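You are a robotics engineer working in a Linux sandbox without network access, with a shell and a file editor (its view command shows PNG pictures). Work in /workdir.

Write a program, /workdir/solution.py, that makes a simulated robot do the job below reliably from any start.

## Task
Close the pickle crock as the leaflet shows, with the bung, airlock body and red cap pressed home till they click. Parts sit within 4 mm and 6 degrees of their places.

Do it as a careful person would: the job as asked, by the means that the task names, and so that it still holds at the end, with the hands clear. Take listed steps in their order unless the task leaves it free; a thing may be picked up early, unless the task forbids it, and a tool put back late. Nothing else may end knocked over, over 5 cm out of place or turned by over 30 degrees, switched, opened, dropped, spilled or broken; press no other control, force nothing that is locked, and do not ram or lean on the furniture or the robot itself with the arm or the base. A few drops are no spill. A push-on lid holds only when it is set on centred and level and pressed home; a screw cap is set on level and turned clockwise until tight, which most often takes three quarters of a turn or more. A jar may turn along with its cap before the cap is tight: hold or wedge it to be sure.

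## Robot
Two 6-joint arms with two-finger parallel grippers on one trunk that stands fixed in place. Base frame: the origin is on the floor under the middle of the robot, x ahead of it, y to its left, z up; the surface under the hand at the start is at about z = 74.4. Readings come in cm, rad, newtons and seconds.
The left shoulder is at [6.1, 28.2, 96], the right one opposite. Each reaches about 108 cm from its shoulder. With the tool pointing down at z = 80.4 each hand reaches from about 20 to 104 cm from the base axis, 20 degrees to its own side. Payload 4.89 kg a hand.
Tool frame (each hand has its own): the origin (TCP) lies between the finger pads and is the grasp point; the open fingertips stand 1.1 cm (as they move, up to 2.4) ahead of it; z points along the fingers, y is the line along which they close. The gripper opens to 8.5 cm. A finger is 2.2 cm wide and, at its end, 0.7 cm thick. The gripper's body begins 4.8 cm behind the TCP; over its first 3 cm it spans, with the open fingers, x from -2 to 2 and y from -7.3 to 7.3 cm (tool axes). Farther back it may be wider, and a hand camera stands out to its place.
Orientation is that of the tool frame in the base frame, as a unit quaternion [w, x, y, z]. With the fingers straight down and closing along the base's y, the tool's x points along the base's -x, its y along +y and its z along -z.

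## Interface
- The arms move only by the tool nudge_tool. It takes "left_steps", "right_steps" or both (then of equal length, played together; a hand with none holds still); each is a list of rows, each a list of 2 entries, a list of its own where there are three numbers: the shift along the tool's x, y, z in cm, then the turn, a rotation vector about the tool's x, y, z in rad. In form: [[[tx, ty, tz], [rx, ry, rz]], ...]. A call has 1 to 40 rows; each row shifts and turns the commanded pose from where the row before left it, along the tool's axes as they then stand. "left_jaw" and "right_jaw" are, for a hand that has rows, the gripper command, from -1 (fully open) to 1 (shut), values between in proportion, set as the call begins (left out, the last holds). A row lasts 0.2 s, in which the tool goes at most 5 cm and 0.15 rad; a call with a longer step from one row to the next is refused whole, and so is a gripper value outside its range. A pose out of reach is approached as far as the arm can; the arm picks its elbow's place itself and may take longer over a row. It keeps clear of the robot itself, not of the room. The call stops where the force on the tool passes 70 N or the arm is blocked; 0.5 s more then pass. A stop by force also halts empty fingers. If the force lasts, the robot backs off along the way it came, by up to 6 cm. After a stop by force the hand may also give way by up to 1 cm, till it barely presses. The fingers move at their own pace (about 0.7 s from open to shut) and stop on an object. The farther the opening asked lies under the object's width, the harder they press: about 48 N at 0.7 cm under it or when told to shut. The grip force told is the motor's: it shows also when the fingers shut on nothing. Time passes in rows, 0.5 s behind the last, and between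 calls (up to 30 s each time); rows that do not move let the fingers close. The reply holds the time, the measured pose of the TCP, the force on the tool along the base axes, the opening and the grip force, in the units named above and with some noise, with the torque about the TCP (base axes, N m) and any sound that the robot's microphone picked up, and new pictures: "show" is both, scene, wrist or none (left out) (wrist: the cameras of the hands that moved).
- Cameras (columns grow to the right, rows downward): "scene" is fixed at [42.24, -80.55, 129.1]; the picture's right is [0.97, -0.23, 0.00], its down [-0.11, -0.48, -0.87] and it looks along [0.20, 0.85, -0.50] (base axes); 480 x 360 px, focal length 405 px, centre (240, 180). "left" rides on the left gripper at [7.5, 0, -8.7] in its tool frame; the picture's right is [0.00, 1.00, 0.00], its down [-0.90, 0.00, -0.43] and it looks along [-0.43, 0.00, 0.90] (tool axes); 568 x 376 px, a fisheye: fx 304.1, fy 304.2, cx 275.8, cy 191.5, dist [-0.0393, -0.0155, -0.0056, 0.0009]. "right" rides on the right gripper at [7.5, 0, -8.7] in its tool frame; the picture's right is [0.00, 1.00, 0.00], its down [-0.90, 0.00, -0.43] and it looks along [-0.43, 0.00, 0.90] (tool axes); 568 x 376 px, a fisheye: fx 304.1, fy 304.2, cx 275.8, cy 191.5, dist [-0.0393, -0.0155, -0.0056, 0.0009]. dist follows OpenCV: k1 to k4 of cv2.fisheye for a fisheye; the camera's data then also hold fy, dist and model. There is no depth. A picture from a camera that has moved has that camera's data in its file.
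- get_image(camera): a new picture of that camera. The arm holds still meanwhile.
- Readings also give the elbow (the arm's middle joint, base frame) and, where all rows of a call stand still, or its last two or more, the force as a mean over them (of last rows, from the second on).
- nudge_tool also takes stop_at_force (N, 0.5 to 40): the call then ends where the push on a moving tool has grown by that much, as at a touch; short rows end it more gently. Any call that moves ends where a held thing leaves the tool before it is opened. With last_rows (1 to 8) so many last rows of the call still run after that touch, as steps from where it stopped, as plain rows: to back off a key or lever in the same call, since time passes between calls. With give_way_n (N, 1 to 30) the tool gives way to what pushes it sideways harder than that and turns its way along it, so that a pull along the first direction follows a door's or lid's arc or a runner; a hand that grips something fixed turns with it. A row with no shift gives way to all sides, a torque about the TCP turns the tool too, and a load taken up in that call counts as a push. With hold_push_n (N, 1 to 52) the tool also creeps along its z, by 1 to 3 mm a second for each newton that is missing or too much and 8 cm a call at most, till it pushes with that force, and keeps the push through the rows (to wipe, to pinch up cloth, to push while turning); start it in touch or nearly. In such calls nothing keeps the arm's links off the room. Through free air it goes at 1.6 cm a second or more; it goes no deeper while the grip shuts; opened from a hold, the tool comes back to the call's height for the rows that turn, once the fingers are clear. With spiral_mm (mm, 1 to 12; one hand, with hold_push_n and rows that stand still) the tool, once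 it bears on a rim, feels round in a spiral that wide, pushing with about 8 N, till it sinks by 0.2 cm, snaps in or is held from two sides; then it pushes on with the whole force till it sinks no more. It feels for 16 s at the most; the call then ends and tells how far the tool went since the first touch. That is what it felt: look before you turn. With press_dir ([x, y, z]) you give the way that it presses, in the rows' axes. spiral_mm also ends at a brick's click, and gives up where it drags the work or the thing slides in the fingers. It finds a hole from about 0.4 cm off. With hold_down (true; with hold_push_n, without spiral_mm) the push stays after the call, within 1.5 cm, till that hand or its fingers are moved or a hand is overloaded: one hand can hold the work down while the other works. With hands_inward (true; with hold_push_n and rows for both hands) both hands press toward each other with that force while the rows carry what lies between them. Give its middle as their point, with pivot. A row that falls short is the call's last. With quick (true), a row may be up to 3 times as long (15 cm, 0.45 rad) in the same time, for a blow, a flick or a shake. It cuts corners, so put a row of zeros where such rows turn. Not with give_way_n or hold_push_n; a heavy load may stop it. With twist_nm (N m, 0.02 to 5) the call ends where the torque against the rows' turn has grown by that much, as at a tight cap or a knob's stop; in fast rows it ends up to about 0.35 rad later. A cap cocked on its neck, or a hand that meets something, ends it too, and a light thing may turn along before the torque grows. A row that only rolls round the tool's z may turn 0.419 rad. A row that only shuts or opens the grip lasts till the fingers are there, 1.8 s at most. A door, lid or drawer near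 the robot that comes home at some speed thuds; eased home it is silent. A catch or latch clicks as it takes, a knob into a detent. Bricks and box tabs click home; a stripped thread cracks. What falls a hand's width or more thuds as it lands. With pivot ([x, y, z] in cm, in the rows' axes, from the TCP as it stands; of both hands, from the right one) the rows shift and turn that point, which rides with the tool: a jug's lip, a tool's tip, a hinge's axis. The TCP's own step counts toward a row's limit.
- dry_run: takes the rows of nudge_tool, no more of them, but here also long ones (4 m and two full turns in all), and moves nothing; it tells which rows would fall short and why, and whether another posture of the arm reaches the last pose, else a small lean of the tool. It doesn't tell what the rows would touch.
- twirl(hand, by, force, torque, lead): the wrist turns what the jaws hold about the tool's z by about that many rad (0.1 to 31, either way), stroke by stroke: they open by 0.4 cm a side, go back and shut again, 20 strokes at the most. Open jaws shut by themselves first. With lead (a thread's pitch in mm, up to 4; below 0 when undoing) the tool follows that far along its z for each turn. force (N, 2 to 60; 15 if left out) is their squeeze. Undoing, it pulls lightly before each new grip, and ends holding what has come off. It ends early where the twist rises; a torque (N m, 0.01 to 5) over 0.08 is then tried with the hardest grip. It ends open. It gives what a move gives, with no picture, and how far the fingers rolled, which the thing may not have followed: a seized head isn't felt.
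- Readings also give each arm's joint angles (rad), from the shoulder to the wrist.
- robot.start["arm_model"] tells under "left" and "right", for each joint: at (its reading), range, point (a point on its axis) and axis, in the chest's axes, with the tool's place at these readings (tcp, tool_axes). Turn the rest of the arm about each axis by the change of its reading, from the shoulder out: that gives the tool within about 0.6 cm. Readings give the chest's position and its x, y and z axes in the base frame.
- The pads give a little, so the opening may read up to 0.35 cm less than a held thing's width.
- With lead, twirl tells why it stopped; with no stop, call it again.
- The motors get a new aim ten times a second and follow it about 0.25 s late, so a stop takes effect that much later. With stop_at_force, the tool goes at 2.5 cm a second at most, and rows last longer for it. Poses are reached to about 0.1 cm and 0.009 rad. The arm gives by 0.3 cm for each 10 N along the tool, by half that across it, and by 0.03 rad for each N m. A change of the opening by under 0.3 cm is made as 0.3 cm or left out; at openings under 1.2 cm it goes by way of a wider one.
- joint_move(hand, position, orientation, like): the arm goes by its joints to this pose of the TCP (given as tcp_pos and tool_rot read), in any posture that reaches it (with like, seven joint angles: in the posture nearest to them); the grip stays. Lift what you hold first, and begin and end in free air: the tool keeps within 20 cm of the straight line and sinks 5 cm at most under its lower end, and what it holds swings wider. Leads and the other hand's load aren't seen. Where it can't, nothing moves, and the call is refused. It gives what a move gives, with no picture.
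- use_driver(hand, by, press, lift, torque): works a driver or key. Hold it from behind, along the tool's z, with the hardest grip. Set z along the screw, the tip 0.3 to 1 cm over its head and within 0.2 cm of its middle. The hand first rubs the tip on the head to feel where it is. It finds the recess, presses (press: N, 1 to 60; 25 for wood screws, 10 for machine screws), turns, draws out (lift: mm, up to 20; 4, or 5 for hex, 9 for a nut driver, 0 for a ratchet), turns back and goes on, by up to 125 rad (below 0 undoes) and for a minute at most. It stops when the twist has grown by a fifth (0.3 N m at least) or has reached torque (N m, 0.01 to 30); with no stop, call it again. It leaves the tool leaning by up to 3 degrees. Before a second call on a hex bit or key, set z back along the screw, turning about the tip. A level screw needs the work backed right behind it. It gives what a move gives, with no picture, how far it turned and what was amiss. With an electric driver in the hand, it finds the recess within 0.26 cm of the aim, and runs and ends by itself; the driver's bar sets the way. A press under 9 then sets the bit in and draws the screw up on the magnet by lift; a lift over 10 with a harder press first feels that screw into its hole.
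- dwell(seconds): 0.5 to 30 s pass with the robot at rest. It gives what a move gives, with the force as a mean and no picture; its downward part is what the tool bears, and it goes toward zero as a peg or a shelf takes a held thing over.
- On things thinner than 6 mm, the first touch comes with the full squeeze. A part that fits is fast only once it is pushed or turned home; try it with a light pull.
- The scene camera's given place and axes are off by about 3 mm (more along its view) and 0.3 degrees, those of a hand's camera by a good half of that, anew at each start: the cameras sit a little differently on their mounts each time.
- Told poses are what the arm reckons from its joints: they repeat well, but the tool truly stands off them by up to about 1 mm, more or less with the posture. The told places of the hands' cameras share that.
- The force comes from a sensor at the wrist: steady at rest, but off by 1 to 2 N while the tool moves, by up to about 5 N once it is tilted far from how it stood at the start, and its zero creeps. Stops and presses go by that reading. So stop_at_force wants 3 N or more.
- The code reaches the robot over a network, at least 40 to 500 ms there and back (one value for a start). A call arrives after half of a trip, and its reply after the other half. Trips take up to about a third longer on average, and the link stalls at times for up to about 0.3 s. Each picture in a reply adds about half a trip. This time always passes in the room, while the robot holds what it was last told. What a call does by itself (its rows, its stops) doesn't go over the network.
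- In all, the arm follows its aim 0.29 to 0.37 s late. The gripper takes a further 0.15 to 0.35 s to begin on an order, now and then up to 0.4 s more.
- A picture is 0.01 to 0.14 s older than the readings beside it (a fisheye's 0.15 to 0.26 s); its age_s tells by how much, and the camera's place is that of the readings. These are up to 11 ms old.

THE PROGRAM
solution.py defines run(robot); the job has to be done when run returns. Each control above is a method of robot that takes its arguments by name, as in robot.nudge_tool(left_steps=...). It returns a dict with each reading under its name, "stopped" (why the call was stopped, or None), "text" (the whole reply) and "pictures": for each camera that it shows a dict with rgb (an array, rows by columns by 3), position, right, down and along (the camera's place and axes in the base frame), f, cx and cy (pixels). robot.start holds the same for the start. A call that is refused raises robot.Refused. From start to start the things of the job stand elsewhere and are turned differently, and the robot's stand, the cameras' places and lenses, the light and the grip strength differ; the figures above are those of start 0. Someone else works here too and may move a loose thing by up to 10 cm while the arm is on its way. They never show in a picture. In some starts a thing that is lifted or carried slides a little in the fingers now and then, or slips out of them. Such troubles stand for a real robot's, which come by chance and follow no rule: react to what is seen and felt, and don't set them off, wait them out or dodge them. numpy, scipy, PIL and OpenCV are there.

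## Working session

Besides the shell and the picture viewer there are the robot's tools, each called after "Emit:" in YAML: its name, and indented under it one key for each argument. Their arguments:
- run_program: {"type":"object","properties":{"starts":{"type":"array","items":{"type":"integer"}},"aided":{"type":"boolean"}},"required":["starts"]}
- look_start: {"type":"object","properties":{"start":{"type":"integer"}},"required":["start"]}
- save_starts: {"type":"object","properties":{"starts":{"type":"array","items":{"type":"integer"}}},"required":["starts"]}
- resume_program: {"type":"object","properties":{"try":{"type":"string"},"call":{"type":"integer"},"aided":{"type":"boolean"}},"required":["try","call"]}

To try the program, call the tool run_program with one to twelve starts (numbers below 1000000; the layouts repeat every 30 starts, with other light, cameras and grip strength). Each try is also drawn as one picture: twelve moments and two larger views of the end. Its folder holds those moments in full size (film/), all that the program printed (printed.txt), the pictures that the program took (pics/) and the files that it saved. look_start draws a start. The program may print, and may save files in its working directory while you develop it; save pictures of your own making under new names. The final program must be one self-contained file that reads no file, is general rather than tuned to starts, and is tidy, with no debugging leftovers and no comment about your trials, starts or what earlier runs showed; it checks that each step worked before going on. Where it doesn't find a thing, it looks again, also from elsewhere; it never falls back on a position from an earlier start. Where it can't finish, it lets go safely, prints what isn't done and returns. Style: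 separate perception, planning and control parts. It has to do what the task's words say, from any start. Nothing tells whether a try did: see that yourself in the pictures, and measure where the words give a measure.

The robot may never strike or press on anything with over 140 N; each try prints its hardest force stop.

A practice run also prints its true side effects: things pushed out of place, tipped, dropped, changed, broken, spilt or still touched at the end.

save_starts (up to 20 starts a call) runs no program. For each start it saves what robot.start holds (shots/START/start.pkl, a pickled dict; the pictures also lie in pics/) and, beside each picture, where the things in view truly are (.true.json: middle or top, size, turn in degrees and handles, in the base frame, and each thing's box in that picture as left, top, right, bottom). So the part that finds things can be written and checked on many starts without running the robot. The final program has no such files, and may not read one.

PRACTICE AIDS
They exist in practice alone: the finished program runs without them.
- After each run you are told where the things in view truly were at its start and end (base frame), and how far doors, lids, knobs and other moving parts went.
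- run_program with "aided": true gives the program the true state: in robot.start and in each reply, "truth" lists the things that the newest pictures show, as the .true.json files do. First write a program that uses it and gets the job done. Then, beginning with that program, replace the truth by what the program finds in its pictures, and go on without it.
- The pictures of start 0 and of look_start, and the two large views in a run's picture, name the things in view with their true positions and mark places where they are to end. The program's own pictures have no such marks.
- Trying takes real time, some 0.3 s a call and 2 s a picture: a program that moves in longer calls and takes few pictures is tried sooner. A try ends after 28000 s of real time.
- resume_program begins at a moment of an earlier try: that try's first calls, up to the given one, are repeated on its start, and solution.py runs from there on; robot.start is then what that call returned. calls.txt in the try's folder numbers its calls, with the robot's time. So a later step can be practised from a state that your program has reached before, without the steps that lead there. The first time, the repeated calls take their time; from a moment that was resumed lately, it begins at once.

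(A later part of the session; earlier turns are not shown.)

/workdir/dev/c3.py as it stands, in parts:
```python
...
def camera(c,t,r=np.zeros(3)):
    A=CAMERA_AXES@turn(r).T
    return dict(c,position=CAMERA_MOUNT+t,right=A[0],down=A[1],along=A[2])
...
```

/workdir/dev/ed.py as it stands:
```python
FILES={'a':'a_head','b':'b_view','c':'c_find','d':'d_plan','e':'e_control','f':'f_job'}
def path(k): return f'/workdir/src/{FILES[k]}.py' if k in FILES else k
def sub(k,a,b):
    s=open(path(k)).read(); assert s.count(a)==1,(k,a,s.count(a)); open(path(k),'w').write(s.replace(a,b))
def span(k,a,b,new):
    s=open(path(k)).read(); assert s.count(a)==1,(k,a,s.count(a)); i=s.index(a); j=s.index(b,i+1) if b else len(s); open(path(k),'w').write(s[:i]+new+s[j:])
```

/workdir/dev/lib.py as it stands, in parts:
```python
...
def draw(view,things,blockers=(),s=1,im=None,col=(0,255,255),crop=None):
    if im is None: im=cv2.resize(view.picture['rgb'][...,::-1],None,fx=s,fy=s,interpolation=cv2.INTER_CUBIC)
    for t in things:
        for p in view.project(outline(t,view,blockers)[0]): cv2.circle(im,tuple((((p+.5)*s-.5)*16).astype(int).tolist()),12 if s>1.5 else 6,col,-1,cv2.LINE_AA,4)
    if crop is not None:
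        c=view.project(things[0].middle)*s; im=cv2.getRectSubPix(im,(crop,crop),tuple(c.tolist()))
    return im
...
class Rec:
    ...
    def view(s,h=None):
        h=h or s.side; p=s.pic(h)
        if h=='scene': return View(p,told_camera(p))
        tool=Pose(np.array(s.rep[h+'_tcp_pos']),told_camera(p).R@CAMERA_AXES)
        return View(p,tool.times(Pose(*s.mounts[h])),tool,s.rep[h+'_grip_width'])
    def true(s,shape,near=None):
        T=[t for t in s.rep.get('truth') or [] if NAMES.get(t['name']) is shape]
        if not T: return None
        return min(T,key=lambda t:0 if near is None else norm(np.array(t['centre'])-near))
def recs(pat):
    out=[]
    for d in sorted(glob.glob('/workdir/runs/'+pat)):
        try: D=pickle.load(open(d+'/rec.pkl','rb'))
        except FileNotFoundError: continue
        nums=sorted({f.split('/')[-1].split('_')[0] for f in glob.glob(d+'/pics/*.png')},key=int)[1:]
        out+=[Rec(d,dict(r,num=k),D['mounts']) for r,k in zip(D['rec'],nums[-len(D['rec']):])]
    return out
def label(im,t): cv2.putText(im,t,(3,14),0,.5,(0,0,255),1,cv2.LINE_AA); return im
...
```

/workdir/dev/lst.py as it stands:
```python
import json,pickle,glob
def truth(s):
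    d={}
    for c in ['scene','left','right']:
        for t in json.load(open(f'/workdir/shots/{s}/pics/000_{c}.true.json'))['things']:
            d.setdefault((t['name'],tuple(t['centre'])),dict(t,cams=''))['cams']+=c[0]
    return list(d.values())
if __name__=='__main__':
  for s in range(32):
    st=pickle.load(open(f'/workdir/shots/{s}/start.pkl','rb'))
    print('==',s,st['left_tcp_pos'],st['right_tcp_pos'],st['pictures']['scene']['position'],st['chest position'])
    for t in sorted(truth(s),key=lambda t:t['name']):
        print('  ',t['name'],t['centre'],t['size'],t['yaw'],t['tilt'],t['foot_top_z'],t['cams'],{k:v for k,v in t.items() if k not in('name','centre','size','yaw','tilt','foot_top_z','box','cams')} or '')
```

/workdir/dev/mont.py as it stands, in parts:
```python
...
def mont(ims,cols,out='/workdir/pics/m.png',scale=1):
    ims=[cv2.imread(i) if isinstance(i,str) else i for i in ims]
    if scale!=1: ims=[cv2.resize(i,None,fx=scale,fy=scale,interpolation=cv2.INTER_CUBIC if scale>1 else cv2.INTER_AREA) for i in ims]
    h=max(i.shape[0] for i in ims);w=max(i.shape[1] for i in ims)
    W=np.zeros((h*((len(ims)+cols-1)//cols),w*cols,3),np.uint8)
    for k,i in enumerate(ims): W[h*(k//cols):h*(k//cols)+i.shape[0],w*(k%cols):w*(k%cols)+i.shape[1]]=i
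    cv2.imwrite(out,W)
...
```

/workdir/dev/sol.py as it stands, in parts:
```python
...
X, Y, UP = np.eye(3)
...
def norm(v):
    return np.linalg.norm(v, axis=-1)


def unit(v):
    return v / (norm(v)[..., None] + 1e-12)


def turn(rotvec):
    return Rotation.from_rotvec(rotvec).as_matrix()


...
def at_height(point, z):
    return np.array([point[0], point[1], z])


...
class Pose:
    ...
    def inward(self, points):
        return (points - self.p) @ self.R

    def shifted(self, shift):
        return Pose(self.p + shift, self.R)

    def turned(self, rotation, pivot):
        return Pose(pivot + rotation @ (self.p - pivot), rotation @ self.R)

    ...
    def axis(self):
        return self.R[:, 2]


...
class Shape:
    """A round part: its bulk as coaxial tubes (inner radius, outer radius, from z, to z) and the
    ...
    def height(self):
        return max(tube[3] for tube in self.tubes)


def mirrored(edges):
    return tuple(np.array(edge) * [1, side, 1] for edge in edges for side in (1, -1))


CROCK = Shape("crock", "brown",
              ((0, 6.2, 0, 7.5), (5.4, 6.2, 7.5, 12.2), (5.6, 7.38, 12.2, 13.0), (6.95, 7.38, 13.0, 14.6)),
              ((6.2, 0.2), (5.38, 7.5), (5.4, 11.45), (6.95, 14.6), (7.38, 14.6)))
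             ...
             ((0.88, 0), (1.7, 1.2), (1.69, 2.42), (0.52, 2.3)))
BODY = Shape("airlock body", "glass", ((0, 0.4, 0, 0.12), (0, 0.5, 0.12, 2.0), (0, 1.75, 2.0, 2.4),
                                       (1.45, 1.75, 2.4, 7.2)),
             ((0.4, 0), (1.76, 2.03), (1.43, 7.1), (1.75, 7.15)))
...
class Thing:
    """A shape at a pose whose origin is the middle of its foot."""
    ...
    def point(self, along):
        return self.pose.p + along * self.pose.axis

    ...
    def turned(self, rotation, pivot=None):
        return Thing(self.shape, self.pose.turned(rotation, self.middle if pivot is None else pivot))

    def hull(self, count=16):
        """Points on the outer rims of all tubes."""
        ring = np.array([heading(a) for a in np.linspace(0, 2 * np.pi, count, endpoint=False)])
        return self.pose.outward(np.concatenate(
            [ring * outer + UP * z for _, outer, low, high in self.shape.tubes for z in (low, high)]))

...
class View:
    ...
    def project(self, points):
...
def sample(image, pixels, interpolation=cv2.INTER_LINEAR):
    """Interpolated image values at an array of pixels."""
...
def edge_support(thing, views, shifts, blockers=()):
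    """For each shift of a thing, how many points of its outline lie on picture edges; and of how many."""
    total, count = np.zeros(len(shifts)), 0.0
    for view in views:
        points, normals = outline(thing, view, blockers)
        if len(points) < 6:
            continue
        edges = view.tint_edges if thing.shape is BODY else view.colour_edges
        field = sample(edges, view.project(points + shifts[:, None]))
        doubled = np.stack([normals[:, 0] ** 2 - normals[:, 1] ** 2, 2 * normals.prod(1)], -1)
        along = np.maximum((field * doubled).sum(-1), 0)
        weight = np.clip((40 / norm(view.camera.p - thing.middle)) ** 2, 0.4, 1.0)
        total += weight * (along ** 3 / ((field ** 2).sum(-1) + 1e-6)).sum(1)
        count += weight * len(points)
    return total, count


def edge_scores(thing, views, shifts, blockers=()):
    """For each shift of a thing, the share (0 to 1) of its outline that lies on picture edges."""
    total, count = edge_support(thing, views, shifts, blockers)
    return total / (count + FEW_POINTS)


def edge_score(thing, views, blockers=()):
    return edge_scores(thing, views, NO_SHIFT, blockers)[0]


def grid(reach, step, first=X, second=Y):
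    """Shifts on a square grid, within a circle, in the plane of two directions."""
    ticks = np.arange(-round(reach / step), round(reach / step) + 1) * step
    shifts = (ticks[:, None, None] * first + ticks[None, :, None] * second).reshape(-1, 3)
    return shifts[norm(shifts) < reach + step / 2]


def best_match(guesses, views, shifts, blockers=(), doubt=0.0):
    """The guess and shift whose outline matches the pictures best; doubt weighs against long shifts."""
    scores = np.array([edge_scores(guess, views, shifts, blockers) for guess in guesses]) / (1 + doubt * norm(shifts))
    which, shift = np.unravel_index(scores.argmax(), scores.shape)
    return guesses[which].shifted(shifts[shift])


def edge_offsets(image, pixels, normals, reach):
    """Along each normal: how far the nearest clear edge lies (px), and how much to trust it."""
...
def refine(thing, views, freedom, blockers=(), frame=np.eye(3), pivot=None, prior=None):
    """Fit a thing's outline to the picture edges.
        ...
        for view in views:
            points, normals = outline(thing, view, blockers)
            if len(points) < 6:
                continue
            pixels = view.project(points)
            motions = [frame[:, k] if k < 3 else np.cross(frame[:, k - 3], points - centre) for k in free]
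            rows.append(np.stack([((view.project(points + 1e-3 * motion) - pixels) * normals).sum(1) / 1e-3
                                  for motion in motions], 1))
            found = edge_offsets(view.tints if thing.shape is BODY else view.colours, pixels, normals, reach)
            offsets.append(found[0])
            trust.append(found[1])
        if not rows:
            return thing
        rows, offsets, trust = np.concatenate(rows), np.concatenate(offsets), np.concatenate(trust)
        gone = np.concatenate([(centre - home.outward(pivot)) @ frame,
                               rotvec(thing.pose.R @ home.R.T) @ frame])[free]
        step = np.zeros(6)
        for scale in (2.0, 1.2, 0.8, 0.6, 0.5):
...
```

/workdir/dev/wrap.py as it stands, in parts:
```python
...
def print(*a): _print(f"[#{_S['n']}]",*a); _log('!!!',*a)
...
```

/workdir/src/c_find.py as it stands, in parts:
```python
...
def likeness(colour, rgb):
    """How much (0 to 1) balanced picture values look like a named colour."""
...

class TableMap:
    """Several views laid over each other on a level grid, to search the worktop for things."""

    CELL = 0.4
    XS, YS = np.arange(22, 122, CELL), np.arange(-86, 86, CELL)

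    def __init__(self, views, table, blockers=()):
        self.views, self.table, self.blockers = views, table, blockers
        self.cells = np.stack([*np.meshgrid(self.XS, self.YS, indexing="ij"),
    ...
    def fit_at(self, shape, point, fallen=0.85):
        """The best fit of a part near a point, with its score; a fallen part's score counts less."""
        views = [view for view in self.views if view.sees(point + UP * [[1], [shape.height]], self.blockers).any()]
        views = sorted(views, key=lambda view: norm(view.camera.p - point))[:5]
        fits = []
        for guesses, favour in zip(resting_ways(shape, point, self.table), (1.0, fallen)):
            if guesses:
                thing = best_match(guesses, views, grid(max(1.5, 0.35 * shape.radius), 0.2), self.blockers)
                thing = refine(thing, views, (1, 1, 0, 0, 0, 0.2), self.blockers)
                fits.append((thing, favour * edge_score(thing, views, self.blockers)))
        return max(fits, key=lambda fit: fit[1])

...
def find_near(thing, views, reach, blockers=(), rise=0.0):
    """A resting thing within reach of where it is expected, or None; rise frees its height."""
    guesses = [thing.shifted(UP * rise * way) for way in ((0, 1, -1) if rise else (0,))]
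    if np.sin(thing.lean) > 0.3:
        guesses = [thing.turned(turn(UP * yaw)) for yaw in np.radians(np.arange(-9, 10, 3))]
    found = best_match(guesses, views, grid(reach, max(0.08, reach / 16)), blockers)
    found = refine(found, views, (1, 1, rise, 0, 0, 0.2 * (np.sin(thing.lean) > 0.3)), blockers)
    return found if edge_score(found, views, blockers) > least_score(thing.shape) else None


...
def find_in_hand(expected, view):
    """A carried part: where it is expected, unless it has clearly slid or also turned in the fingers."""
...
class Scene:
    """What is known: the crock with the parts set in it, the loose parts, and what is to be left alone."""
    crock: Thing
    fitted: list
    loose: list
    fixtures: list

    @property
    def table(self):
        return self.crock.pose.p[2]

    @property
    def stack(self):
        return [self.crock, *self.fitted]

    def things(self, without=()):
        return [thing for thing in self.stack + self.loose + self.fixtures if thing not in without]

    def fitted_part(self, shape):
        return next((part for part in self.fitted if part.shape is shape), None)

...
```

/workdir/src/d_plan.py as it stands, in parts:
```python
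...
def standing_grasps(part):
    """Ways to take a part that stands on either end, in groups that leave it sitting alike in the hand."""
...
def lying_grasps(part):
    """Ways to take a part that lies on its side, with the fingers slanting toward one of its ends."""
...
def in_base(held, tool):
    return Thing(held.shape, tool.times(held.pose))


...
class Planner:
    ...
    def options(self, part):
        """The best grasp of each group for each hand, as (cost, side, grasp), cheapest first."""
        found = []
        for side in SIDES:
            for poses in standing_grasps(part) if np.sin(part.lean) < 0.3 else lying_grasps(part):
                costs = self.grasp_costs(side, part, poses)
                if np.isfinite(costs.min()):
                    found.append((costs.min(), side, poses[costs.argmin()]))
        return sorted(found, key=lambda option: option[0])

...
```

```bash
cd /workdir/dev && cat lg.sh mont.py && ./lg.sh 014_start22 150 200 210
```

```text
#!/bin/bash
# lg.sh run from to
awk -v a=$2 -v b=$3 '/^#/{n=substr($1,2)+0} n>=a&&n<=b' /workdir/runs/$1/log.txt | sed -e 's/>nudge//; s/attempt>//; s/fit>set_in>//; s/ t[0-9.]* / /; s/line_up>//; s/travel>follow/go/; s/look>look/look/; s/stopped in row \([0-9]*\) ([a-z]* hand): the force on the tool changed.*/TOUCH\1/; s/truetilt/tt/; s/find_//; s/  */ /g' | cut -c1-${4:-150}
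import sys,cv2,numpy as np
def mont(ims,cols,out='/workdir/pics/m.png',scale=1):
    ims=[cv2.imread(i) if isinstance(i,str) else i for i in ims]
    if scale!=1: ims=[cv2.resize(i,None,fx=scale,fy=scale,interpolation=cv2.INTER_CUBIC if scale>1 else cv2.INTER_AREA) for i in ims]
    h=max(i.shape[0] for i in ims);w=max(i.shape[1] for i in ims)
    W=np.zeros((h*((len(ims)+cols-1)//cols),w*cols,3),np.uint8)
    for k,i in enumerate(ims): W[h*(k//cols):h*(k//cols)+i.shape[0],w*(k%cols):w*(k%cols)+i.shape[1]]=i
    cv2.imwrite(out,W)
if __name__=='__main__': mont(sys.argv[3:],int(sys.argv[1]),scale=float(sys.argv[2]))
#150 r fit>press_home>push n8 {'hold_push_n': 15.0} [64.2, 12.04, 94.31] F [-2.3, -1.6, 15.1] w 3.35 59.0 foot[ 0.11 -0.07 16. ]
#151 r fit>press_home>push n8 {'hold_push_n': 28.0} [64.22, 12.04, 93.91] F [-4.5, -3.6, 28.0] w 3.35 58.9 snap foot[ 0.15 -0.07 15.6 ]
#152 r fit>let_go n2 [64.27, 12.05, 93.89] F [-0.2, -0.5, 0.0] w 4.32 0.1 
#153 r fit>rise n6 [64.19, 12.06, 98.57] F [-0.2, -0.2, -0.2] w 4.32 0.0 
#154 r fit>follow n1 [64.22, 12.07, 98.61] F [-0.2, -0.2, -0.7] w 8.52 0.0 
#155 r fit>look n2 [64.22, 12.07, 98.61] F [0.2, -0.2, -0.5] w 8.52 0.0 
 near crock@[64.05 12.11 81.89] lean0 ERR[-0.05 -0.09 -0.01] tt0 moved[0.02 0.02 0. ] sc0.48
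 near bung@[64.23 12.03 91.44] lean0 ERR[ 0.03 -0.07 -0.06] tt0 moved[ 0.1 -0.03 0. ] sc0.54
#156 r inspect>look_at>go n9 [80.73, 2.33, 85.67] F [-0.5, -0.7, 0.1] w 8.52 0.0 
#157 r inspect>look_at>look n2 [80.69, 2.32, 85.68] F [-0.1, -0.2, 0.1] w 8.52 0.0 
#158 r inspect>look_at>go n14 [80.15, 0.2, 85.71] F [0.0, 0.4, 0.4] w 8.52 0.0 
#159 r inspect>look_at>look n2 [80.15, 0.21, 85.71] F [-0.2, -0.1, 0.5] w 8.52 0.0 
#160 r pick>change_hand>park>go n22 [34.88, -38.99, 110.05] F [-0.1, 0.1, 0.3] w 8.52 0.0 
#161 l pick>go n22 [79.2, 3.28, 83.08] F [-1.3, -1.0, 1.3] w 5.12 0.0 
#162 l pick>look n2 [79.21, 3.29, 83.1] F [-1.3, -1.2, 0.9] w 5.12 0.1 
 near airlock body@[79.38 1.72 76.34] lean90 ERR[ 0.28 -1.88 -0.06] tt90 moved[-0.03 0.16 0. ] sc0.30
#163 l pick>move n2 [79.2, 3.41, 81.56] F [-1.9, -1.2, 0.8] w 5.12 0.0 
#164 l pick>lower n12 [79.19, 3.42, 77.56] F [-1.0, -1.9, 2.0] w 5.12 0.1 
#165 l pick>take n2 [79.18, 3.43, 77.55] F [-1.0, -1.3, 1.6] w 3.41 59.8 
#166 l pick>rise n6 [79.15, 3.42, 83.09] F [-0.2, -1.0, 1.1] w 3.41 59.1 
#167 l go n25 [65.28, 12.69, 99.97] F [0.5, -1.7, 1.7] w 3.41 59.7 foot[ 0.16 -0.03 20.07]
#168 l look n2 [65.28, 12.66, 99.99] F [-0.3, -1.4, 2.0] w 3.41 59.6 foot[ 0.17 -0.08 20.09]
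 in_hand airlock body@[64.23 12.05 98.27] lean0 ERR[ 0.03 0.05 -1.93] tt179 moved[ 0. -0. 0.] sc0.35
 near None expected crock@[64.05 12.11 81.89] lean0 ERR[-0.05 -0.09 -0.01] tt0
 near bung@[64.28 12.12 91.44] lean0 ERR[ 0.08 0.02 -0.06] tt0 moved[0.07 0.1 0. ] sc0.35
#169 l move n1 [65.39, 12.75, 99.68] F [0.7, -1.6, 1.5] w 3.41 59.4 foot[ 0.28 0.01 19.78]
#170 l lower n4 [65.32, 12.76, 98.61] F [0.4, -1.3, 1.7] w 3.41 59.5 foot[ 0.21 0.02 18.71]
#171 l lower n10 [65.34, 12.69, 96.09] F [1.3, -1.5, 3.1] w 3.41 59.3 TOUCH10 foot[ 0.27 0.01 16.17]
#172 l lower n2 [65.34, 12.69, 96.09] F [1.0, -1.6, 3.6] w 3.41 59.1 TOUCH2 foot[ 0.27 0.01 16.17]
#173 l fit>press_home>push n8 {'hold_push_n': 15.0} [65.34, 12.71, 96.08] F [0.1, -1.7, 16.9] w 3.41 60.0 foot[ 0.27 0. 16.17]
#174 l fit>press_home>push n8 {'hold_push_n': 28.0} [65.35, 12.71, 96.07] F [-0.3, -1.6, 28.1] w 3.41 59.3 foot[ 0.27 -0.01 16.16]
#175 l fit>press_home>push n8 {'hold_push_n': 40.0} [65.36, 12.72, 96.07] F [-1.1, -1.9, 42.4] w 3.41 59.4 foot[ 0.27 -0. 16.16]
#176 l fit>press_home>push n8 {'hold_push_n': 52.0} [65.37, 12.72, 96.06] F [-1.4, -2.4, 53.4] w 3.41 59.4 foot[ 0.26 -0. 16.15]
#177 l fit>ease_aside n5 [65.12, 12.69, 96.99] F [0.9, -1.3, 2.3] w 3.41 59.2 foot[ 0.05 0. 17.07]
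#178 l fit>let_go n2 [65.12, 12.69, 97.0] F [0.8, -1.4, 2.5] w 4.49 0.0 
#179 l fit>rise n5 [65.15, 12.69, 102.41] F [1.0, -1.0, 2.1] w 4.49 0.0 
#180 l fit>follow n1 [65.28, 12.69, 101.54] F [0.0, -1.4, 2.4] w 8.48 0.1 
#181 l fit>look n2 [65.28, 12.69, 101.55] F [-0.4, -1.0, 2.3] w 8.48 0.1 
 near crock@[64.04 12.15 81.89] lean0 ERR[-0.06 -0.05 -0.01] tt0 moved[-0.01 0.04 0. ] sc0.52
 on_crock airlock body@[64.17 12.09 94.37] lean0 ERR[ 0.07 -0.01 -1.93] tt180 off[-0.1 -0.06 0.09] sc0.43 col0.97
#182 l check_seat>press_from_above>go n12 [64.3, 12.19, 103.27] F [-0.4, -0.3, -0.1] w 2.44 0.1 
#183 l check_seat>press_from_above>lower n11 [64.32, 12.16, 100.31] F [-0.6, -0.8, 0.4] w 2.44 0.2 TOUCH11 
#184 l check_seat>press_from_above>lower n3 [64.31, 12.15, 100.31] F [-1.0, 0.3, 0.7] w 2.44 0.1 TOUCH3 
#185 l check_seat>press_from_above>press_home>push n8 {'hold_push_n': 15.0} [64.31, 12.14, 100.28] F [-0.2, 1.3, 15.4] w 2.48 1.5 
#186 l check_seat>press_from_above>press_home>push n8 {'hold_push_n': 28.0} [64.32, 12.16, 100.27] F [-1.6, 2.5, 26.2] w 2.31 3.1 
#187 l check_seat>press_from_above>press_home>push n8 {'hold_push_n': 40.0} [64.33, 12.17, 100.25] F [-3.0, 2.4, 41.4] w 2.37 5.5 
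#188 l check_seat>press_from_above>press_home>push n8 {'hold_push_n': 52.0} [64.35, 12.16, 100.24] F [-4.4, 2.4, 51.5] w 2.41 7.7 
#189 l check_seat>press_from_above>rise n4 [64.23, 12.18, 101.25] F [-0.6, 0.1, 0.1] w 2.2 0.1 stopped in row 3 (left hand): the held thing left the tool; the commanded pose is now the 
!!! Looking again: the left hand did not get where it was sent (stopped in row 3 (left hand): the held thing left the tool; the commanded pose is now the measured one).
#190 l again>look_at>go n4 [64.2, 12.18, 108.34] F [-0.8, 0.4, -0.9] w 8.52 0.0 
#191 l again>look_at>look n2 [64.2, 12.18, 108.34] F [-1.0, 0.6, -0.8] w 8.52 0.0 
#192 l again>look_at>go n14 [64.28, 12.12, 108.42] F [-0.2, 0.0, -0.8] w 8.52 0.1 
#193 l again>look_at>look n2 [64.28, 12.11, 108.42] F [-0.1, 0.0, -0.4] w 8.52 0.1 
 near crock@[64.09 12.16 81.89] lean0 ERR[-0.01 -0.04 -0.01] tt0 moved[0.05 0.01 0. ] sc0.50
 on_crock airlock body@[64.09 12.03 94.27] lean0 ERR[-0.01 0.03 -2.03] tt180 off[-0.23 -0.13 -0.02] sc0.41 col0.99
#194 l again>check_seat>press_from_above>go n12 [64.35, 12.13, 103.31] F [-1.0, 0.6, 0.3] w 2.41 0.0 
#195 l again>check_seat>press_from_above>lower n11 [64.37, 12.14, 100.31] F [-0.2, 0.1, 0.5] w 2.41 0.1 TOUCH11 
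#196 l again>check_seat>press_from_above>lower n3 [64.36, 12.13, 100.31] F [-0.3, 0.1, 0.7] w 2.41 0.2 TOUCH3 
#197 l again>check_seat>press_from_above>press_home>push n8 {'hold_push_n': 15.0} [64.36, 12.12, 100.28] F [-2.4, 1.6, 16.6] w 2.44 1.8 
#198 l again>check_seat>press_from_above>press_home>push n8 {'hold_push_n': 28.0} [64.36, 12.1, 100.27] F [-3.9, 2.6, 29.1] w 2.48 4.0 
#199 l again>check_seat>press_from_above>press_home>push n8 {'hold_push_n': 40.0} [64.41, 12.19, 100.25] F [-2.8, 1.4, 40.4] w 2.31 5.5 
#200 l again>check_seat>press_from_above>press_home>push n8 {'hold_push_n': 52.0} [64.42, 12.17, 100.23] F [-4.7, 1.6, 52.1] w 2.37 8.1 
```

```bash
cd /workdir/dev && cat > b1.py <<'E'
from lib import *
R={r.n:r for r in recs('014_start22')}
ims=[]
for n in (157,159,162,168,181,191):
    r=R[n]; v=r.view(); t=r.true(BODY); c=np.array(t['centre'])
    print(n,t['centre'],t['yaw'],t['tilt'],v.camera.p)
    im=cv2.resize(v.picture['rgb'][...,::-1],None,fx=2,fy=2,interpolation=cv2.INTER_CUBIC)
    ims.append(label(cv2.getRectSubPix(im,(420,420),tuple((v.project(c)*2).tolist())),str(n)))
mont(ims,3)
E
python b1.py
```

```text
157 [79.1, 3.6, 76.4] -172.0 90 [74.115 -1.563 94.343]
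159 [79.1, 3.6, 76.4] -172.0 90 [76.283  6.79  94.377]
162 [79.1, 3.6, 76.4] -172.0 90 [77.595 14.276 86.841]
168 [64.2, 12.0, 100.2] 17.0 179 [ 68.453  14.474 111.122]
181 [64.1, 12.1, 96.3] 15.0 180 [ 68.442  14.491 112.688]
191 [64.1, 12.0, 96.3] 15.0 180 [ 57.401  16.057 117.059]
```

View /workdir/pics/m.png

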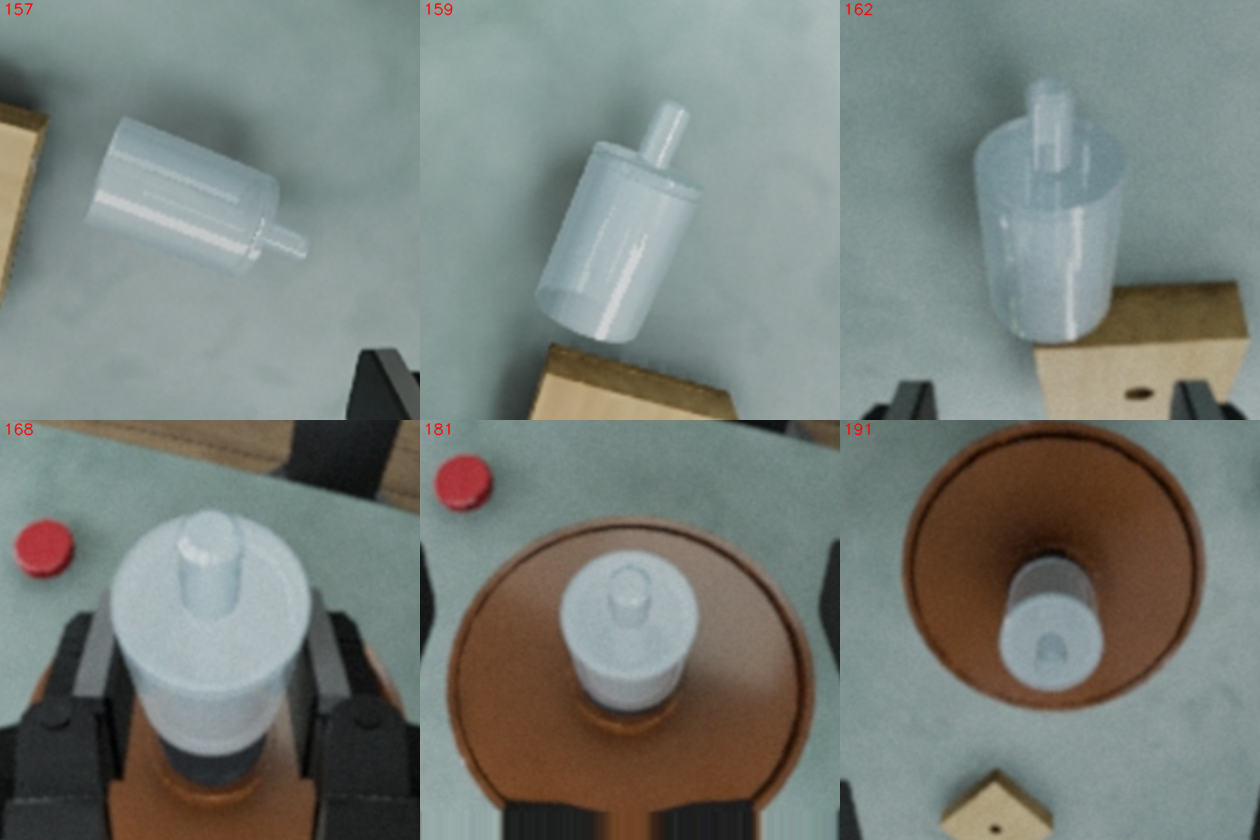

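```bash
cd /workdir/dev && cat > /tmp/p.py <<'E'
from ed import *
sub('a','''        return max(tube[3] for tube in self.tubes)

''','''        return max(tube[3] for tube in self.tubes)

    @cached_property
    def waist(self):
        """How far along the axis the middle of the widest stretch lies."""
        widest = [tube for tube in self.tubes if tube[1] == self.radius]
        return (widest[0][2] + widest[-1][3]) / 2

''')
sub('a','''    def shifted(self, shift):
        return Thing(self.shape''','''    @property
    def on_its_side(self):
        return np.sin(self.lean) > 0.3

    def shifted(self, shift):
        return Thing(self.shape''')
sub('a','''    def hull(self''','''    def flipped(self):
        return self.turned(turn(np.pi * self.pose.R[:, 0]), self.point(self.shape.waist))

    def hull(self''')
sub('c','''                thing = best_match(guesses, views, grid(max(1.5, 0.35 * shape.radius), 0.2), self.blockers)
                thing = refine(thing, views, (1, 1, 0, 0, 0, 0.2), self.blockers)
                fits.append((thing, favour * edge_score(thing, views, self.blockers)))
''','''                match = best_match(guesses, views, grid(max(1.5, 0.35 * shape.radius), 0.2), self.blockers)
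                for thing in (match, match.flipped()) if match.on_its_side else (match,):
                    thing = best_match([thing], views, grid(0.5, 0.1), self.blockers)
                    thing = refine(thing, views, (1, 1, 0, 0, 0, 0.2), self.blockers)
                    fits.append((thing, favour * edge_score(thing, views, self.blockers)))
''')
sub('c','''    if np.sin(thing.lean) > 0.3:
''','''    if thing.on_its_side:
''')
sub('c','0.2 * (np.sin(thing.lean) > 0.3)','0.2 * thing.on_its_side')
sub('d','''standing_grasps(part) if np.sin(part.lean) < 0.3 else lying_grasps(part):''','''lying_grasps(part) if part.on_its_side else standing_grasps(part):''')
E
python /tmp/p.py 2>&1 || PYTHONPATH=. python /tmp/p.py
cat > b2.py <<'E'
from lib import *
import itertools
A=recs('01[0-4]*')
for d,G in itertools.groupby(A,key=lambda r:r.d):
    G=[r for r in G if r.step=='airlock body']; out=[]
    I=[r for r in G if 'inspect' in r.who][:2]
    if len(I)==2:
        t=I[0].true(BODY); V=[r.view() for r in I]; p=[x for x in I[0].loose if x.shape is BODY][0]
        ch=TableMap(V,I[0].table,I[0].stack); f,sc=ch.fit_at(BODY,at_height(p.middle,I[0].table))
        g=refine(best_match([f.flipped()],V,grid(.5,.1)),V,(1,1,0,0,0,.2))
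        out.append(f"survey err {norm(p.middle-t['centre']):.1f} inspect err {norm(f.middle-t['centre']):.2f} sc {sc:.2f} flip {edge_score(g,V,I[0].stack):.2f}")
    for r in [r for r in G if r.held][:3]:
        v=r.view(); e=in_base(r.held,v.tool)
        a=find_in_hand(e,v); b=find_in_hand(e.flipped(),v)
        out.append(f"| hand {edge_score(a,[v]):.2f} flip {edge_score(b,[v]):.2f} ax{r.held.pose.axis[0]:.1f}")
    print(d.split('/')[-1],*out)
E
python b2.py
```

```text
Traceback (most recent call last):
  File "/tmp/p.py", line 1, in <module>
    from ed import *
ModuleNotFoundError: No module named 'ed'
010_start0 survey err 0.1 inspect err 0.06 sc 0.43 flip 0.31 | hand 0.43 flip 0.37 ax-0.6
010_start1 survey err 0.2 inspect err 0.11 sc 0.38 flip 0.26 | hand 0.38 flip 0.29 ax-0.9
010_start13 survey err 0.1 inspect err 0.04 sc 0.41 flip 0.29 | hand 0.46 flip 0.35 ax-0.6
010_start24 survey err 0.1 inspect err 0.09 sc 0.49 flip 0.38 | hand 0.52 flip 0.43 ax0.7
010_start27 survey err 0.1 inspect err 0.14 sc 0.29 flip 0.27 | hand 0.44 flip 0.41 ax-0.7
010_start4
012_start10 survey err 0.3 inspect err 0.14 sc 0.39 flip 0.35 | hand 0.46 flip 0.34 ax-0.6
012_start11 survey err 0.2 inspect err 0.14 sc 0.45 flip 0.32 | hand 0.46 flip 0.43 ax-0.8
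012_start12 survey err 0.2 inspect err 0.05 sc 0.53 flip 0.42 | hand 0.40 flip 0.32 ax-0.9 | hand 0.50 flip 0.46 ax-0.6
012_start2 survey err 0.1 inspect err 0.10 sc 0.30 flip 0.27 | hand 0.44 flip 0.32 ax-0.7
012_start3 survey err 0.3 inspect err 0.17 sc 0.33 flip 0.28 | hand 0.39 flip 0.25 ax-1.0 | hand 0.43 flip 0.34 ax-0.9 | hand 0.42 flip 0.30 ax-0.9
012_start5
012_start6 survey err 0.1 inspect err 0.05 sc 0.35 flip 0.32 | hand 0.36 flip 0.28 ax1.0 | hand 0.52 flip 0.38 ax0.7
012_start7 survey err 0.1 inspect err 0.02 sc 0.46 flip 0.36 | hand 0.44 flip 0.50 ax-0.7
012_start8 survey err 0.3 inspect err 0.17 sc 0.42 flip 0.31 | hand 0.36 flip 0.26 ax-1.0 | hand 0.49 flip 0.33 ax-0.6 | hand 0.47 flip 0.34 ax-0.6
012_start9 survey err 0.2 inspect err 0.11 sc 0.35 flip 0.29 | hand 0.49 flip 0.40 ax0.7
013_start14 survey err 0.2 inspect err 0.15 sc 0.35 flip 0.29 | hand 0.26 flip 0.23 ax1.0 | hand 0.48 flip 0.39 ax0.7
013_start15
013_start16 survey err 0.2 inspect err 0.08 sc 0.33 flip 0.28 | hand 0.47 flip 0.32 ax-0.8 | hand 0.47 flip 0.32 ax-0.8
013_start17 survey err 0.2 inspect err 0.12 sc 0.46 flip 0.34 | hand 0.42 flip 0.27 ax-1.0 | hand 0.38 flip 0.30 ax-0.9
013_start18 survey err 0.1 inspect err 0.27 sc 0.35 flip 0.29 | hand 0.32 flip 0.25 ax-1.0 | hand 0.34 flip 0.30 ax-0.9
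013_start19
013_start20 survey err 0.1 inspect err 0.11 sc 0.36 flip 0.32 | hand 0.51 flip 0.33 ax-0.8
013_start21 survey err 0.1 inspect err 0.08 sc 0.43 flip 0.35 | hand 0.51 flip 0.39 ax0.7
013_start22
013_start23 survey err 0.2 inspect err 0.12 sc 0.40 flip 0.32 | hand 0.38 flip 0.34 ax-0.6
013_start25 survey err 0.1 inspect err 0.10 sc 0.43 flip 0.30 | hand 0.47 flip 0.52 ax-0.7
013_start5 survey err 0.2 inspect err 0.08 sc 0.32 flip 0.29 | hand 0.53 flip 0.39 ax0.9 | hand 0.53 flip 0.39 ax0.9 | hand 0.53 flip 0.39 ax0.9
014_start1 survey err 0.2 inspect err 0.07 sc 0.38 flip 0.23 | hand 0.35 flip 0.28 ax-0.9
014_start15 survey err 0.0 inspect err 0.06 sc 0.38 flip 0.31 | hand 0.45 flip 0.43 ax-0.6
014_start16 survey err 0.2 inspect err 0.16 sc 0.33 flip 0.23 | hand 0.44 flip 0.29 ax-0.8
014_start19 survey err 0.2 inspect err 0.11 sc 0.44 flip 0.35 | hand 0.37 flip 0.31 ax-0.6 | hand 0.34 flip 0.36 ax-0.6
014_start22 survey err 2.0 inspect err 0.09 sc 0.41 flip 0.36 | hand 0.35 flip 0.43 ax0.9
014_start26 survey err 0.3 inspect err 0.18 sc 0.41 flip 0.33 | hand 0.36 flip 0.25 ax0.9 | hand 0.47 flip 0.33 ax-0.6
014_start28 survey err 0.3 inspect err 0.13 sc 0.48 flip 0.37 | hand 0.27 flip 0.17 ax-1.0 | hand 0.50 flip 0.34 ax-0.6
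014_start29 survey err 0.1 inspect err 0.16 sc 0.40 flip 0.35 | hand 0.33 flip 0.36 ax-0.6
014_start4 survey err 0.2 inspect err 0.14 sc 0.40 flip 0.33 | hand 0.39 flip 0.28 ax-0.6
014_start5 survey err 0.2 inspect err 0.08 sc 0.31 flip 0.30 | hand 0.55 flip 0.40 ax0.9
```

```bash
cd /workdir/dev && cat > /tmp/p.py <<'E'
from ed import *
sub('b','view.tint_edges if thing.shape is BODY else','view.tint_edges if thing.shape.colour == "glass" else')
sub('b','''            found = edge_offsets(view.tints if thing.shape is BODY else view.colours, pixels, normals, reach)
''','''            found = edge_offsets(view.tints if thing.shape.colour == "glass" else view.colours, pixels, normals, reach)
''')
E
PYTHONPATH=. python /tmp/p.py
cat > b3.py <<'E'
from lib import *
import itertools
STEM=Shape("stem","glass",((0,0.5,0.1,1.9),),((0.45,0.03),))
STEM2=Shape("stem","x",((0,0.5,0.1,1.9),),((0.45,0.03),))
BARREL=Shape("b","",((0,1.75,2.15,7.2),))
def ss(b,V,bl,S=STEM): return edge_scores(Thing(S,b.pose),V,grid(.16,.04),[Thing(BARREL,b.pose),*bl]).max()
A=recs('01[0-4]*')
for d,G in itertools.groupby(A,key=lambda r:r.d):
    G=[r for r in G if r.step=='airlock body']; out=[]
    I=[r for r in G if 'inspect' in r.who][:2]
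    if len(I)==2:
        t=I[0].true(BODY); V=[r.view() for r in I]; p=[x for x in I[0].loose if x.shape is BODY][0]
        ch=TableMap(V,I[0].table,I[0].stack); f,sc=ch.fit_at(BODY,at_height(p.middle,I[0].table))
        out.append(f"err {norm(f.middle-t['centre']):.2f} stem {ss(f,V,I[0].stack):.2f}/{ss(f.flipped(),V,I[0].stack):.2f} col {ss(f,V,I[0].stack,STEM2):.2f}/{ss(f.flipped(),V,I[0].stack,STEM2):.2f}")
    for r in [r for r in G if r.held][:3]:
        v=r.view(); e=in_base(r.held,v.tool)
        a=find_in_hand(e,v)
        out.append(f"| {ss(a,[v],[]):.2f}/{ss(a.flipped(),[v],[]):.2f} {ss(a,[v],[],STEM2):.2f}/{ss(a.flipped(),[v],[],STEM2):.2f} ax{r.held.pose.axis[0]:.1f}")
    if out: print(d.split('/')[-1],*out)
E
python b3.py
```

```text
010_start0 err 0.06 stem 0.41/0.02 col 0.39/0.01 | 0.36/0.07 0.23/0.06 ax-0.6
010_start1 err 0.11 stem 0.37/0.02 col 0.39/0.03 | 0.31/0.03 0.11/0.01 ax-0.9
010_start13 err 0.04 stem 0.33/0.02 col 0.25/0.01 | 0.35/0.03 0.19/0.03 ax-0.6
010_start24 err 0.09 stem 0.44/0.02 col 0.39/0.03 | 0.00/0.04 0.00/0.01 ax0.7
010_start27 err 0.14 stem 0.22/0.01 col 0.10/0.01 | 0.28/0.01 0.16/0.00 ax-0.7
012_start10 err 0.14 stem 0.33/0.01 col 0.19/0.01 | 0.38/0.01 0.21/0.01 ax-0.6
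012_start11 err 0.14 stem 0.37/0.04 col 0.34/0.01 | 0.37/0.14 0.22/0.14 ax-0.8
012_start12 err 0.05 stem 0.37/0.03 col 0.32/0.03 | 0.16/0.00 0.11/0.00 ax-0.9 | 0.36/0.16 0.21/0.20 ax-0.6
012_start2 err 0.10 stem 0.22/0.02 col 0.13/0.01 | 0.31/0.05 0.15/0.08 ax-0.7
012_start3 err 0.17 stem 0.24/0.05 col 0.15/0.03 | 0.24/0.03 0.19/0.03 ax-1.0 | 0.40/0.21 0.37/0.21 ax-0.9 | 0.38/0.20 0.39/0.20 ax-0.9
012_start6 err 0.05 stem 0.20/0.03 col 0.15/0.02 | 0.25/0.03 0.16/0.02 ax1.0 | 0.00/0.03 0.00/0.03 ax0.7
012_start7 err 0.02 stem 0.33/0.02 col 0.25/0.01 | 0.32/0.05 0.26/0.08 ax-0.7
012_start8 err 0.17 stem 0.35/0.03 col 0.31/0.01 | 0.27/0.05 0.27/0.03 ax-1.0 | 0.37/0.02 0.27/0.01 ax-0.6 | 0.33/0.03 0.26/0.03 ax-0.6
012_start9 err 0.11 stem 0.24/0.02 col 0.11/0.02 | 0.00/0.02 0.00/0.02 ax0.7
013_start14 err 0.15 stem 0.26/0.02 col 0.12/0.05 | 0.23/0.04 0.14/0.03 ax1.0 | 0.00/0.03 0.00/0.03 ax0.7
013_start16 err 0.08 stem 0.33/0.02 col 0.29/0.00 | 0.38/0.01 0.31/0.01 ax-0.8 | 0.38/0.04 0.28/0.04 ax-0.8
013_start17 err 0.12 stem 0.34/0.01 col 0.23/0.01 | 0.23/0.01 0.12/0.03 ax-1.0 | 0.42/0.02 0.38/0.00 ax-0.9
013_start18 err 0.27 stem 0.25/0.02 col 0.14/0.01 | 0.19/0.07 0.16/0.06 ax-1.0 | 0.25/0.01 0.12/0.00 ax-0.9
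013_start20 err 0.11 stem 0.27/0.04 col 0.15/0.02 | 0.37/0.11 0.15/0.09 ax-0.8
013_start21 err 0.08 stem 0.39/0.02 col 0.34/0.03 | 0.00/0.05 0.00/0.02 ax0.7
013_start23 err 0.12 stem 0.29/0.01 col 0.17/0.01 | 0.30/0.08 0.16/0.08 ax-0.6
013_start25 err 0.10 stem 0.38/0.02 col 0.33/0.01 | 0.34/0.03 0.17/0.01 ax-0.7
013_start5 err 0.08 stem 0.19/0.01 col 0.13/0.01 | 0.00/0.08 0.00/0.07 ax0.9 | 0.00/0.07 0.00/0.07 ax0.9 | 0.00/0.07 0.00/0.07 ax0.9
014_start1 err 0.07 stem 0.39/0.03 col 0.39/0.02 | 0.28/0.01 0.13/0.00 ax-0.9
014_start15 err 0.06 stem 0.40/0.03 col 0.36/0.01 | 0.31/0.08 0.26/0.11 ax-0.6
014_start16 err 0.16 stem 0.33/0.03 col 0.35/0.01 | 0.39/0.02 0.40/0.02 ax-0.8
014_start19 err 0.11 stem 0.39/0.04 col 0.36/0.01 | 0.30/0.02 0.21/0.01 ax-0.6 | 0.29/0.00 0.20/0.00 ax-0.6
014_start22 err 0.09 stem 0.32/0.26 col 0.19/0.14 | 0.00/0.23 0.00/0.24 ax0.9
014_start26 err 0.18 stem 0.25/0.03 col 0.17/0.01 | 0.13/0.06 0.06/0.03 ax0.9 | 0.35/0.03 0.30/0.06 ax-0.6
014_start28 err 0.13 stem 0.43/0.01 col 0.39/0.01 | 0.20/0.01 0.09/0.01 ax-1.0 | 0.39/0.02 0.24/0.05 ax-0.6
014_start29 err 0.16 stem 0.23/0.02 col 0.16/0.04 | 0.12/0.15 0.12/0.17 ax-0.6
014_start4 err 0.14 stem 0.35/0.04 col 0.31/0.02 | 0.33/0.04 0.26/0.03 ax-0.6
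014_start5 err 0.08 stem 0.19/0.01 col 0.14/0.01 | 0.00/0.08 0.00/0.07 ax0.9
```

```bash
cd /workdir/dev && cat > b4.py <<'E'
from lib import *
STEM=Shape("stem","glass",((0,0.5,0.1,1.9),),((0.45,0.03),))
BARREL=Shape("b","",((0,1.75,2.15,7.2),))
def ss(b,V,bl,S=STEM): return edge_scores(Thing(S,b.pose),V,grid(.16,.04),[Thing(BARREL,b.pose),*bl]).max()
I=[r for r in recs('014_start22') if r.n in(157,159)]
V=[r.view() for r in I]; p=[x for x in I[0].loose if x.shape is BODY][0]
ch=TableMap(V,I[0].table,I[0].stack); f,sc=ch.fit_at(BODY,at_height(p.middle,I[0].table))
for v in V:
  for b in (f,f.flipped()):
    pts=np.array([b.point(z) for z in np.linspace(.2,1.6,8)])
    print(ss(b,[v],[]), likeness('dull',sample(v.colours,v.project(pts))).mean())
mont([draw(v,[Thing(STEM,f.pose),Thing(STEM,f.flipped().pose)],[Thing(BARREL,f.pose)],s=2,crop=600) for v in V],2)
E
python b4.py
```

```text
0.2026894533410325 1.0
0.3419365404830888 1.0
0.31266581957501116 1.0
0.0912187096369059 0.6176119
```

View /workdir/pics/m.png

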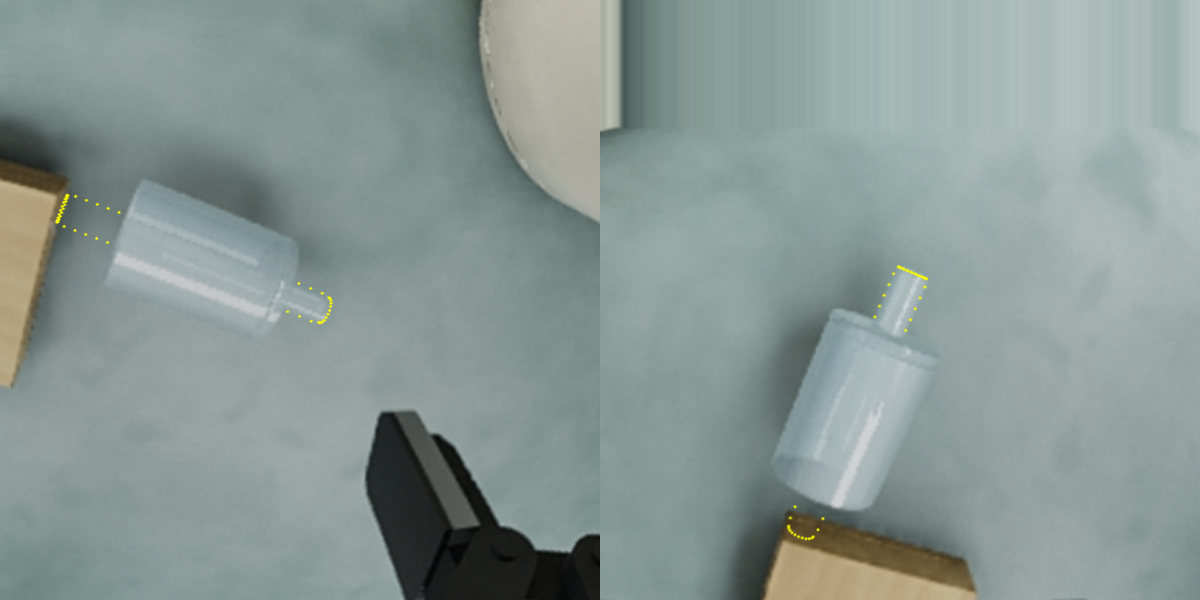

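```bash
cd /workdir/dev && cat > /tmp/p.py <<'E'
from ed import *
sub('c','''                match = best_match(guesses, views, grid(max(1.5, 0.35 * shape.radius), 0.2), self.blockers)
                for thing in (match, match.flipped()) if match.on_its_side else (match,):
                    thing = best_match([thing], views, grid(0.5, 0.1), self.blockers)
                    thing = refine(thing, views, (1, 1, 0, 0, 0, 0.2), self.blockers)
                    fits.append((thing, favour * edge_score(thing, views, self.blockers)))
''','''                reach = max(1.5, 0.35 * shape.radius, 0.35 * shape.height * (shape is BODY))
                thing = best_match(guesses, views, grid(reach, 0.2), self.blockers)
                thing = refine(thing, views, (1, 1, 0, 0, 0, 0.2), self.blockers)
                if shape is BODY and thing.on_its_side and is_reversed(thing, views, self.blockers):
                    thing = refine(thing.flipped(), views, (1, 1, 0, 0, 0, 0.2), self.blockers)
                fits.append((thing, favour * edge_score(thing, views, self.blockers)))
''')
sub('c','''class TableMap:''','''def stem_score(body, view, blockers):
    """How clearly the two sides of the airlock body's stem show."""
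    spoke = STEM_RADIUS * unit(np.cross(UP, body.pose.inward(view.camera.p)))
    sides = Shape("stem", BODY.colour, edges=tuple((side + UP * 0.1, side + UP * 1.9) for side in (spoke, -spoke)))
    shifts = grid(0.2, 0.04, view.camera.R[:, 0], view.camera.R[:, 1])
    return edge_scores(Thing(sides, body.pose), [view], shifts, [body, *blockers]).max()


def is_reversed(body, views, blockers=(), margin=0.0):
    """Whether the airlock body's stem shows more clearly at its other end."""
    return sum(stem_score(body.flipped(), view, blockers) - stem_score(body, view, blockers) for view in views) > margin


class TableMap:''')
sub('a','''BODY = Shape("airlock body", "glass", ((0, 0.4, 0, 0.12), (0, 0.5, 0.12, 2.0), (0, 1.75, 2.0, 2.4),''','''STEM_RADIUS = 0.5
BODY = Shape("airlock body", "glass", ((0, 0.4, 0, 0.12), (0, STEM_RADIUS, 0.12, 2.0), (0, 1.75, 2.0, 2.4),''')
E
PYTHONPATH=. python /tmp/p.py
cat > b3.py <<'E'
from lib import *
import itertools
A=recs('01[0-4]*'); INS=[];HAND=[]
for d,G in itertools.groupby(A,key=lambda r:r.d):
    G=[r for r in G if r.step=='airlock body']; out=[]
    I=[r for r in G if 'inspect' in r.who][:2]
    if len(I)==2:
        t=I[0].true(BODY); V=[r.view() for r in I]; p=[x for x in I[0].loose if x.shape is BODY][0]
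        ch=TableMap(V,I[0].table,I[0].stack); f,sc=ch.fit_at(BODY,at_height(p.middle,I[0].table))
        INS.append((norm(f.middle-t['centre']),sum(stem_score(f,v,I[0].stack) for v in V),sum(stem_score(f.flipped(),v,I[0].stack) for v in V)))
    for r in [r for r in G if r.held][:3]:
        v=r.view(); a=find_in_hand(in_base(r.held,v.tool),v)
        HAND.append(stem_score(a.flipped(),v,[])-stem_score(a,v,[]))
INS=np.array(INS); np.set_printoptions(precision=2)
print('err',INS[:,0].max(),'\nright',np.sort(INS[:,1]),'\nwrong',np.sort(INS[:,2]),'\nhand',np.sort(HAND))
E
python b3.py
```

```text
err 2.06534217312305 
right [0. 0. 0. 0. 0. 0. 0. 0. 0. 0. 0. 0. 0. 0. 0. 0. 0. 0. 0. 0. 0. 0. 0. 0. 0. 0. 0. 0. 0. 0. 0. 0. 0.] 
wrong [0. 0. 0. 0. 0. 0. 0. 0. 0. 0. 0. 0. 0. 0. 0. 0. 0. 0. 0. 0. 0. 0. 0. 0. 0. 0. 0. 0. 0. 0. 0. 0. 0.] 
hand [0. 0. 0. 0. 0. 0. 0. 0. 0. 0. 0. 0. 0. 0. 0. 0. 0. 0. 0. 0. 0. 0. 0. 0. 0. 0. 0. 0. 0. 0. 0. 0. 0. 0. 0. 0. 0. 0. 0. 0. 0. 0. 0. 0. 0. 0. 0. 0.]
```

```bash
cd /workdir/dev && cat > /tmp/p.py <<'E'
from ed import *
sub('c','''    shifts = grid(0.2, 0.04, view.camera.R[:, 0], view.camera.R[:, 1])
    return edge_scores(Thing(sides, body.pose), [view], shifts, [body, *blockers]).max()''','''    barrel = Thing(Shape("barrel", tubes=BODY.tubes[2:]), body.pose)
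    shifts = grid(0.2, 0.04, view.camera.R[:, 0], view.camera.R[:, 1])
    return edge_scores(Thing(sides, body.pose), [view], shifts, [barrel, *blockers]).max()''')
E
PYTHONPATH=. python /tmp/p.py; python b3.py
```

```text
err 0.2717989221658214 
right [0.19 0.37 0.4  0.42 0.42 0.43 0.43 0.44 0.45 0.49 0.5  0.54 0.56 0.61 0.64 0.65 0.65 0.67 0.67 0.68 0.71 0.71 0.73 0.75 0.75 0.75 0.76 0.76 0.78 0.79 0.79 0.82 0.93] 
wrong [0.01 0.01 0.01 0.01 0.01 0.01 0.02 0.02 0.02 0.02 0.02 0.03 0.03 0.03 0.03 0.03 0.03 0.04 0.04 0.04 0.04 0.04 0.05 0.05 0.05 0.05 0.05 0.05 0.07 0.07 0.07 0.08 0.1 ] 
hand [-0.46 -0.38 -0.36 -0.35 -0.35 -0.35 -0.35 -0.35 -0.34 -0.33 -0.33 -0.3  -0.26 -0.26 -0.25 -0.21 -0.21 -0.21 -0.21 -0.2  -0.2  -0.2  -0.19 -0.19 -0.17 -0.16 -0.16 -0.15
 -0.15 -0.14 -0.13 -0.11 -0.1  -0.08 -0.04 -0.04  0.01  0.01  0.01  0.01  0.01  0.02  0.02  0.02  0.03  0.03  0.04  0.24]
```

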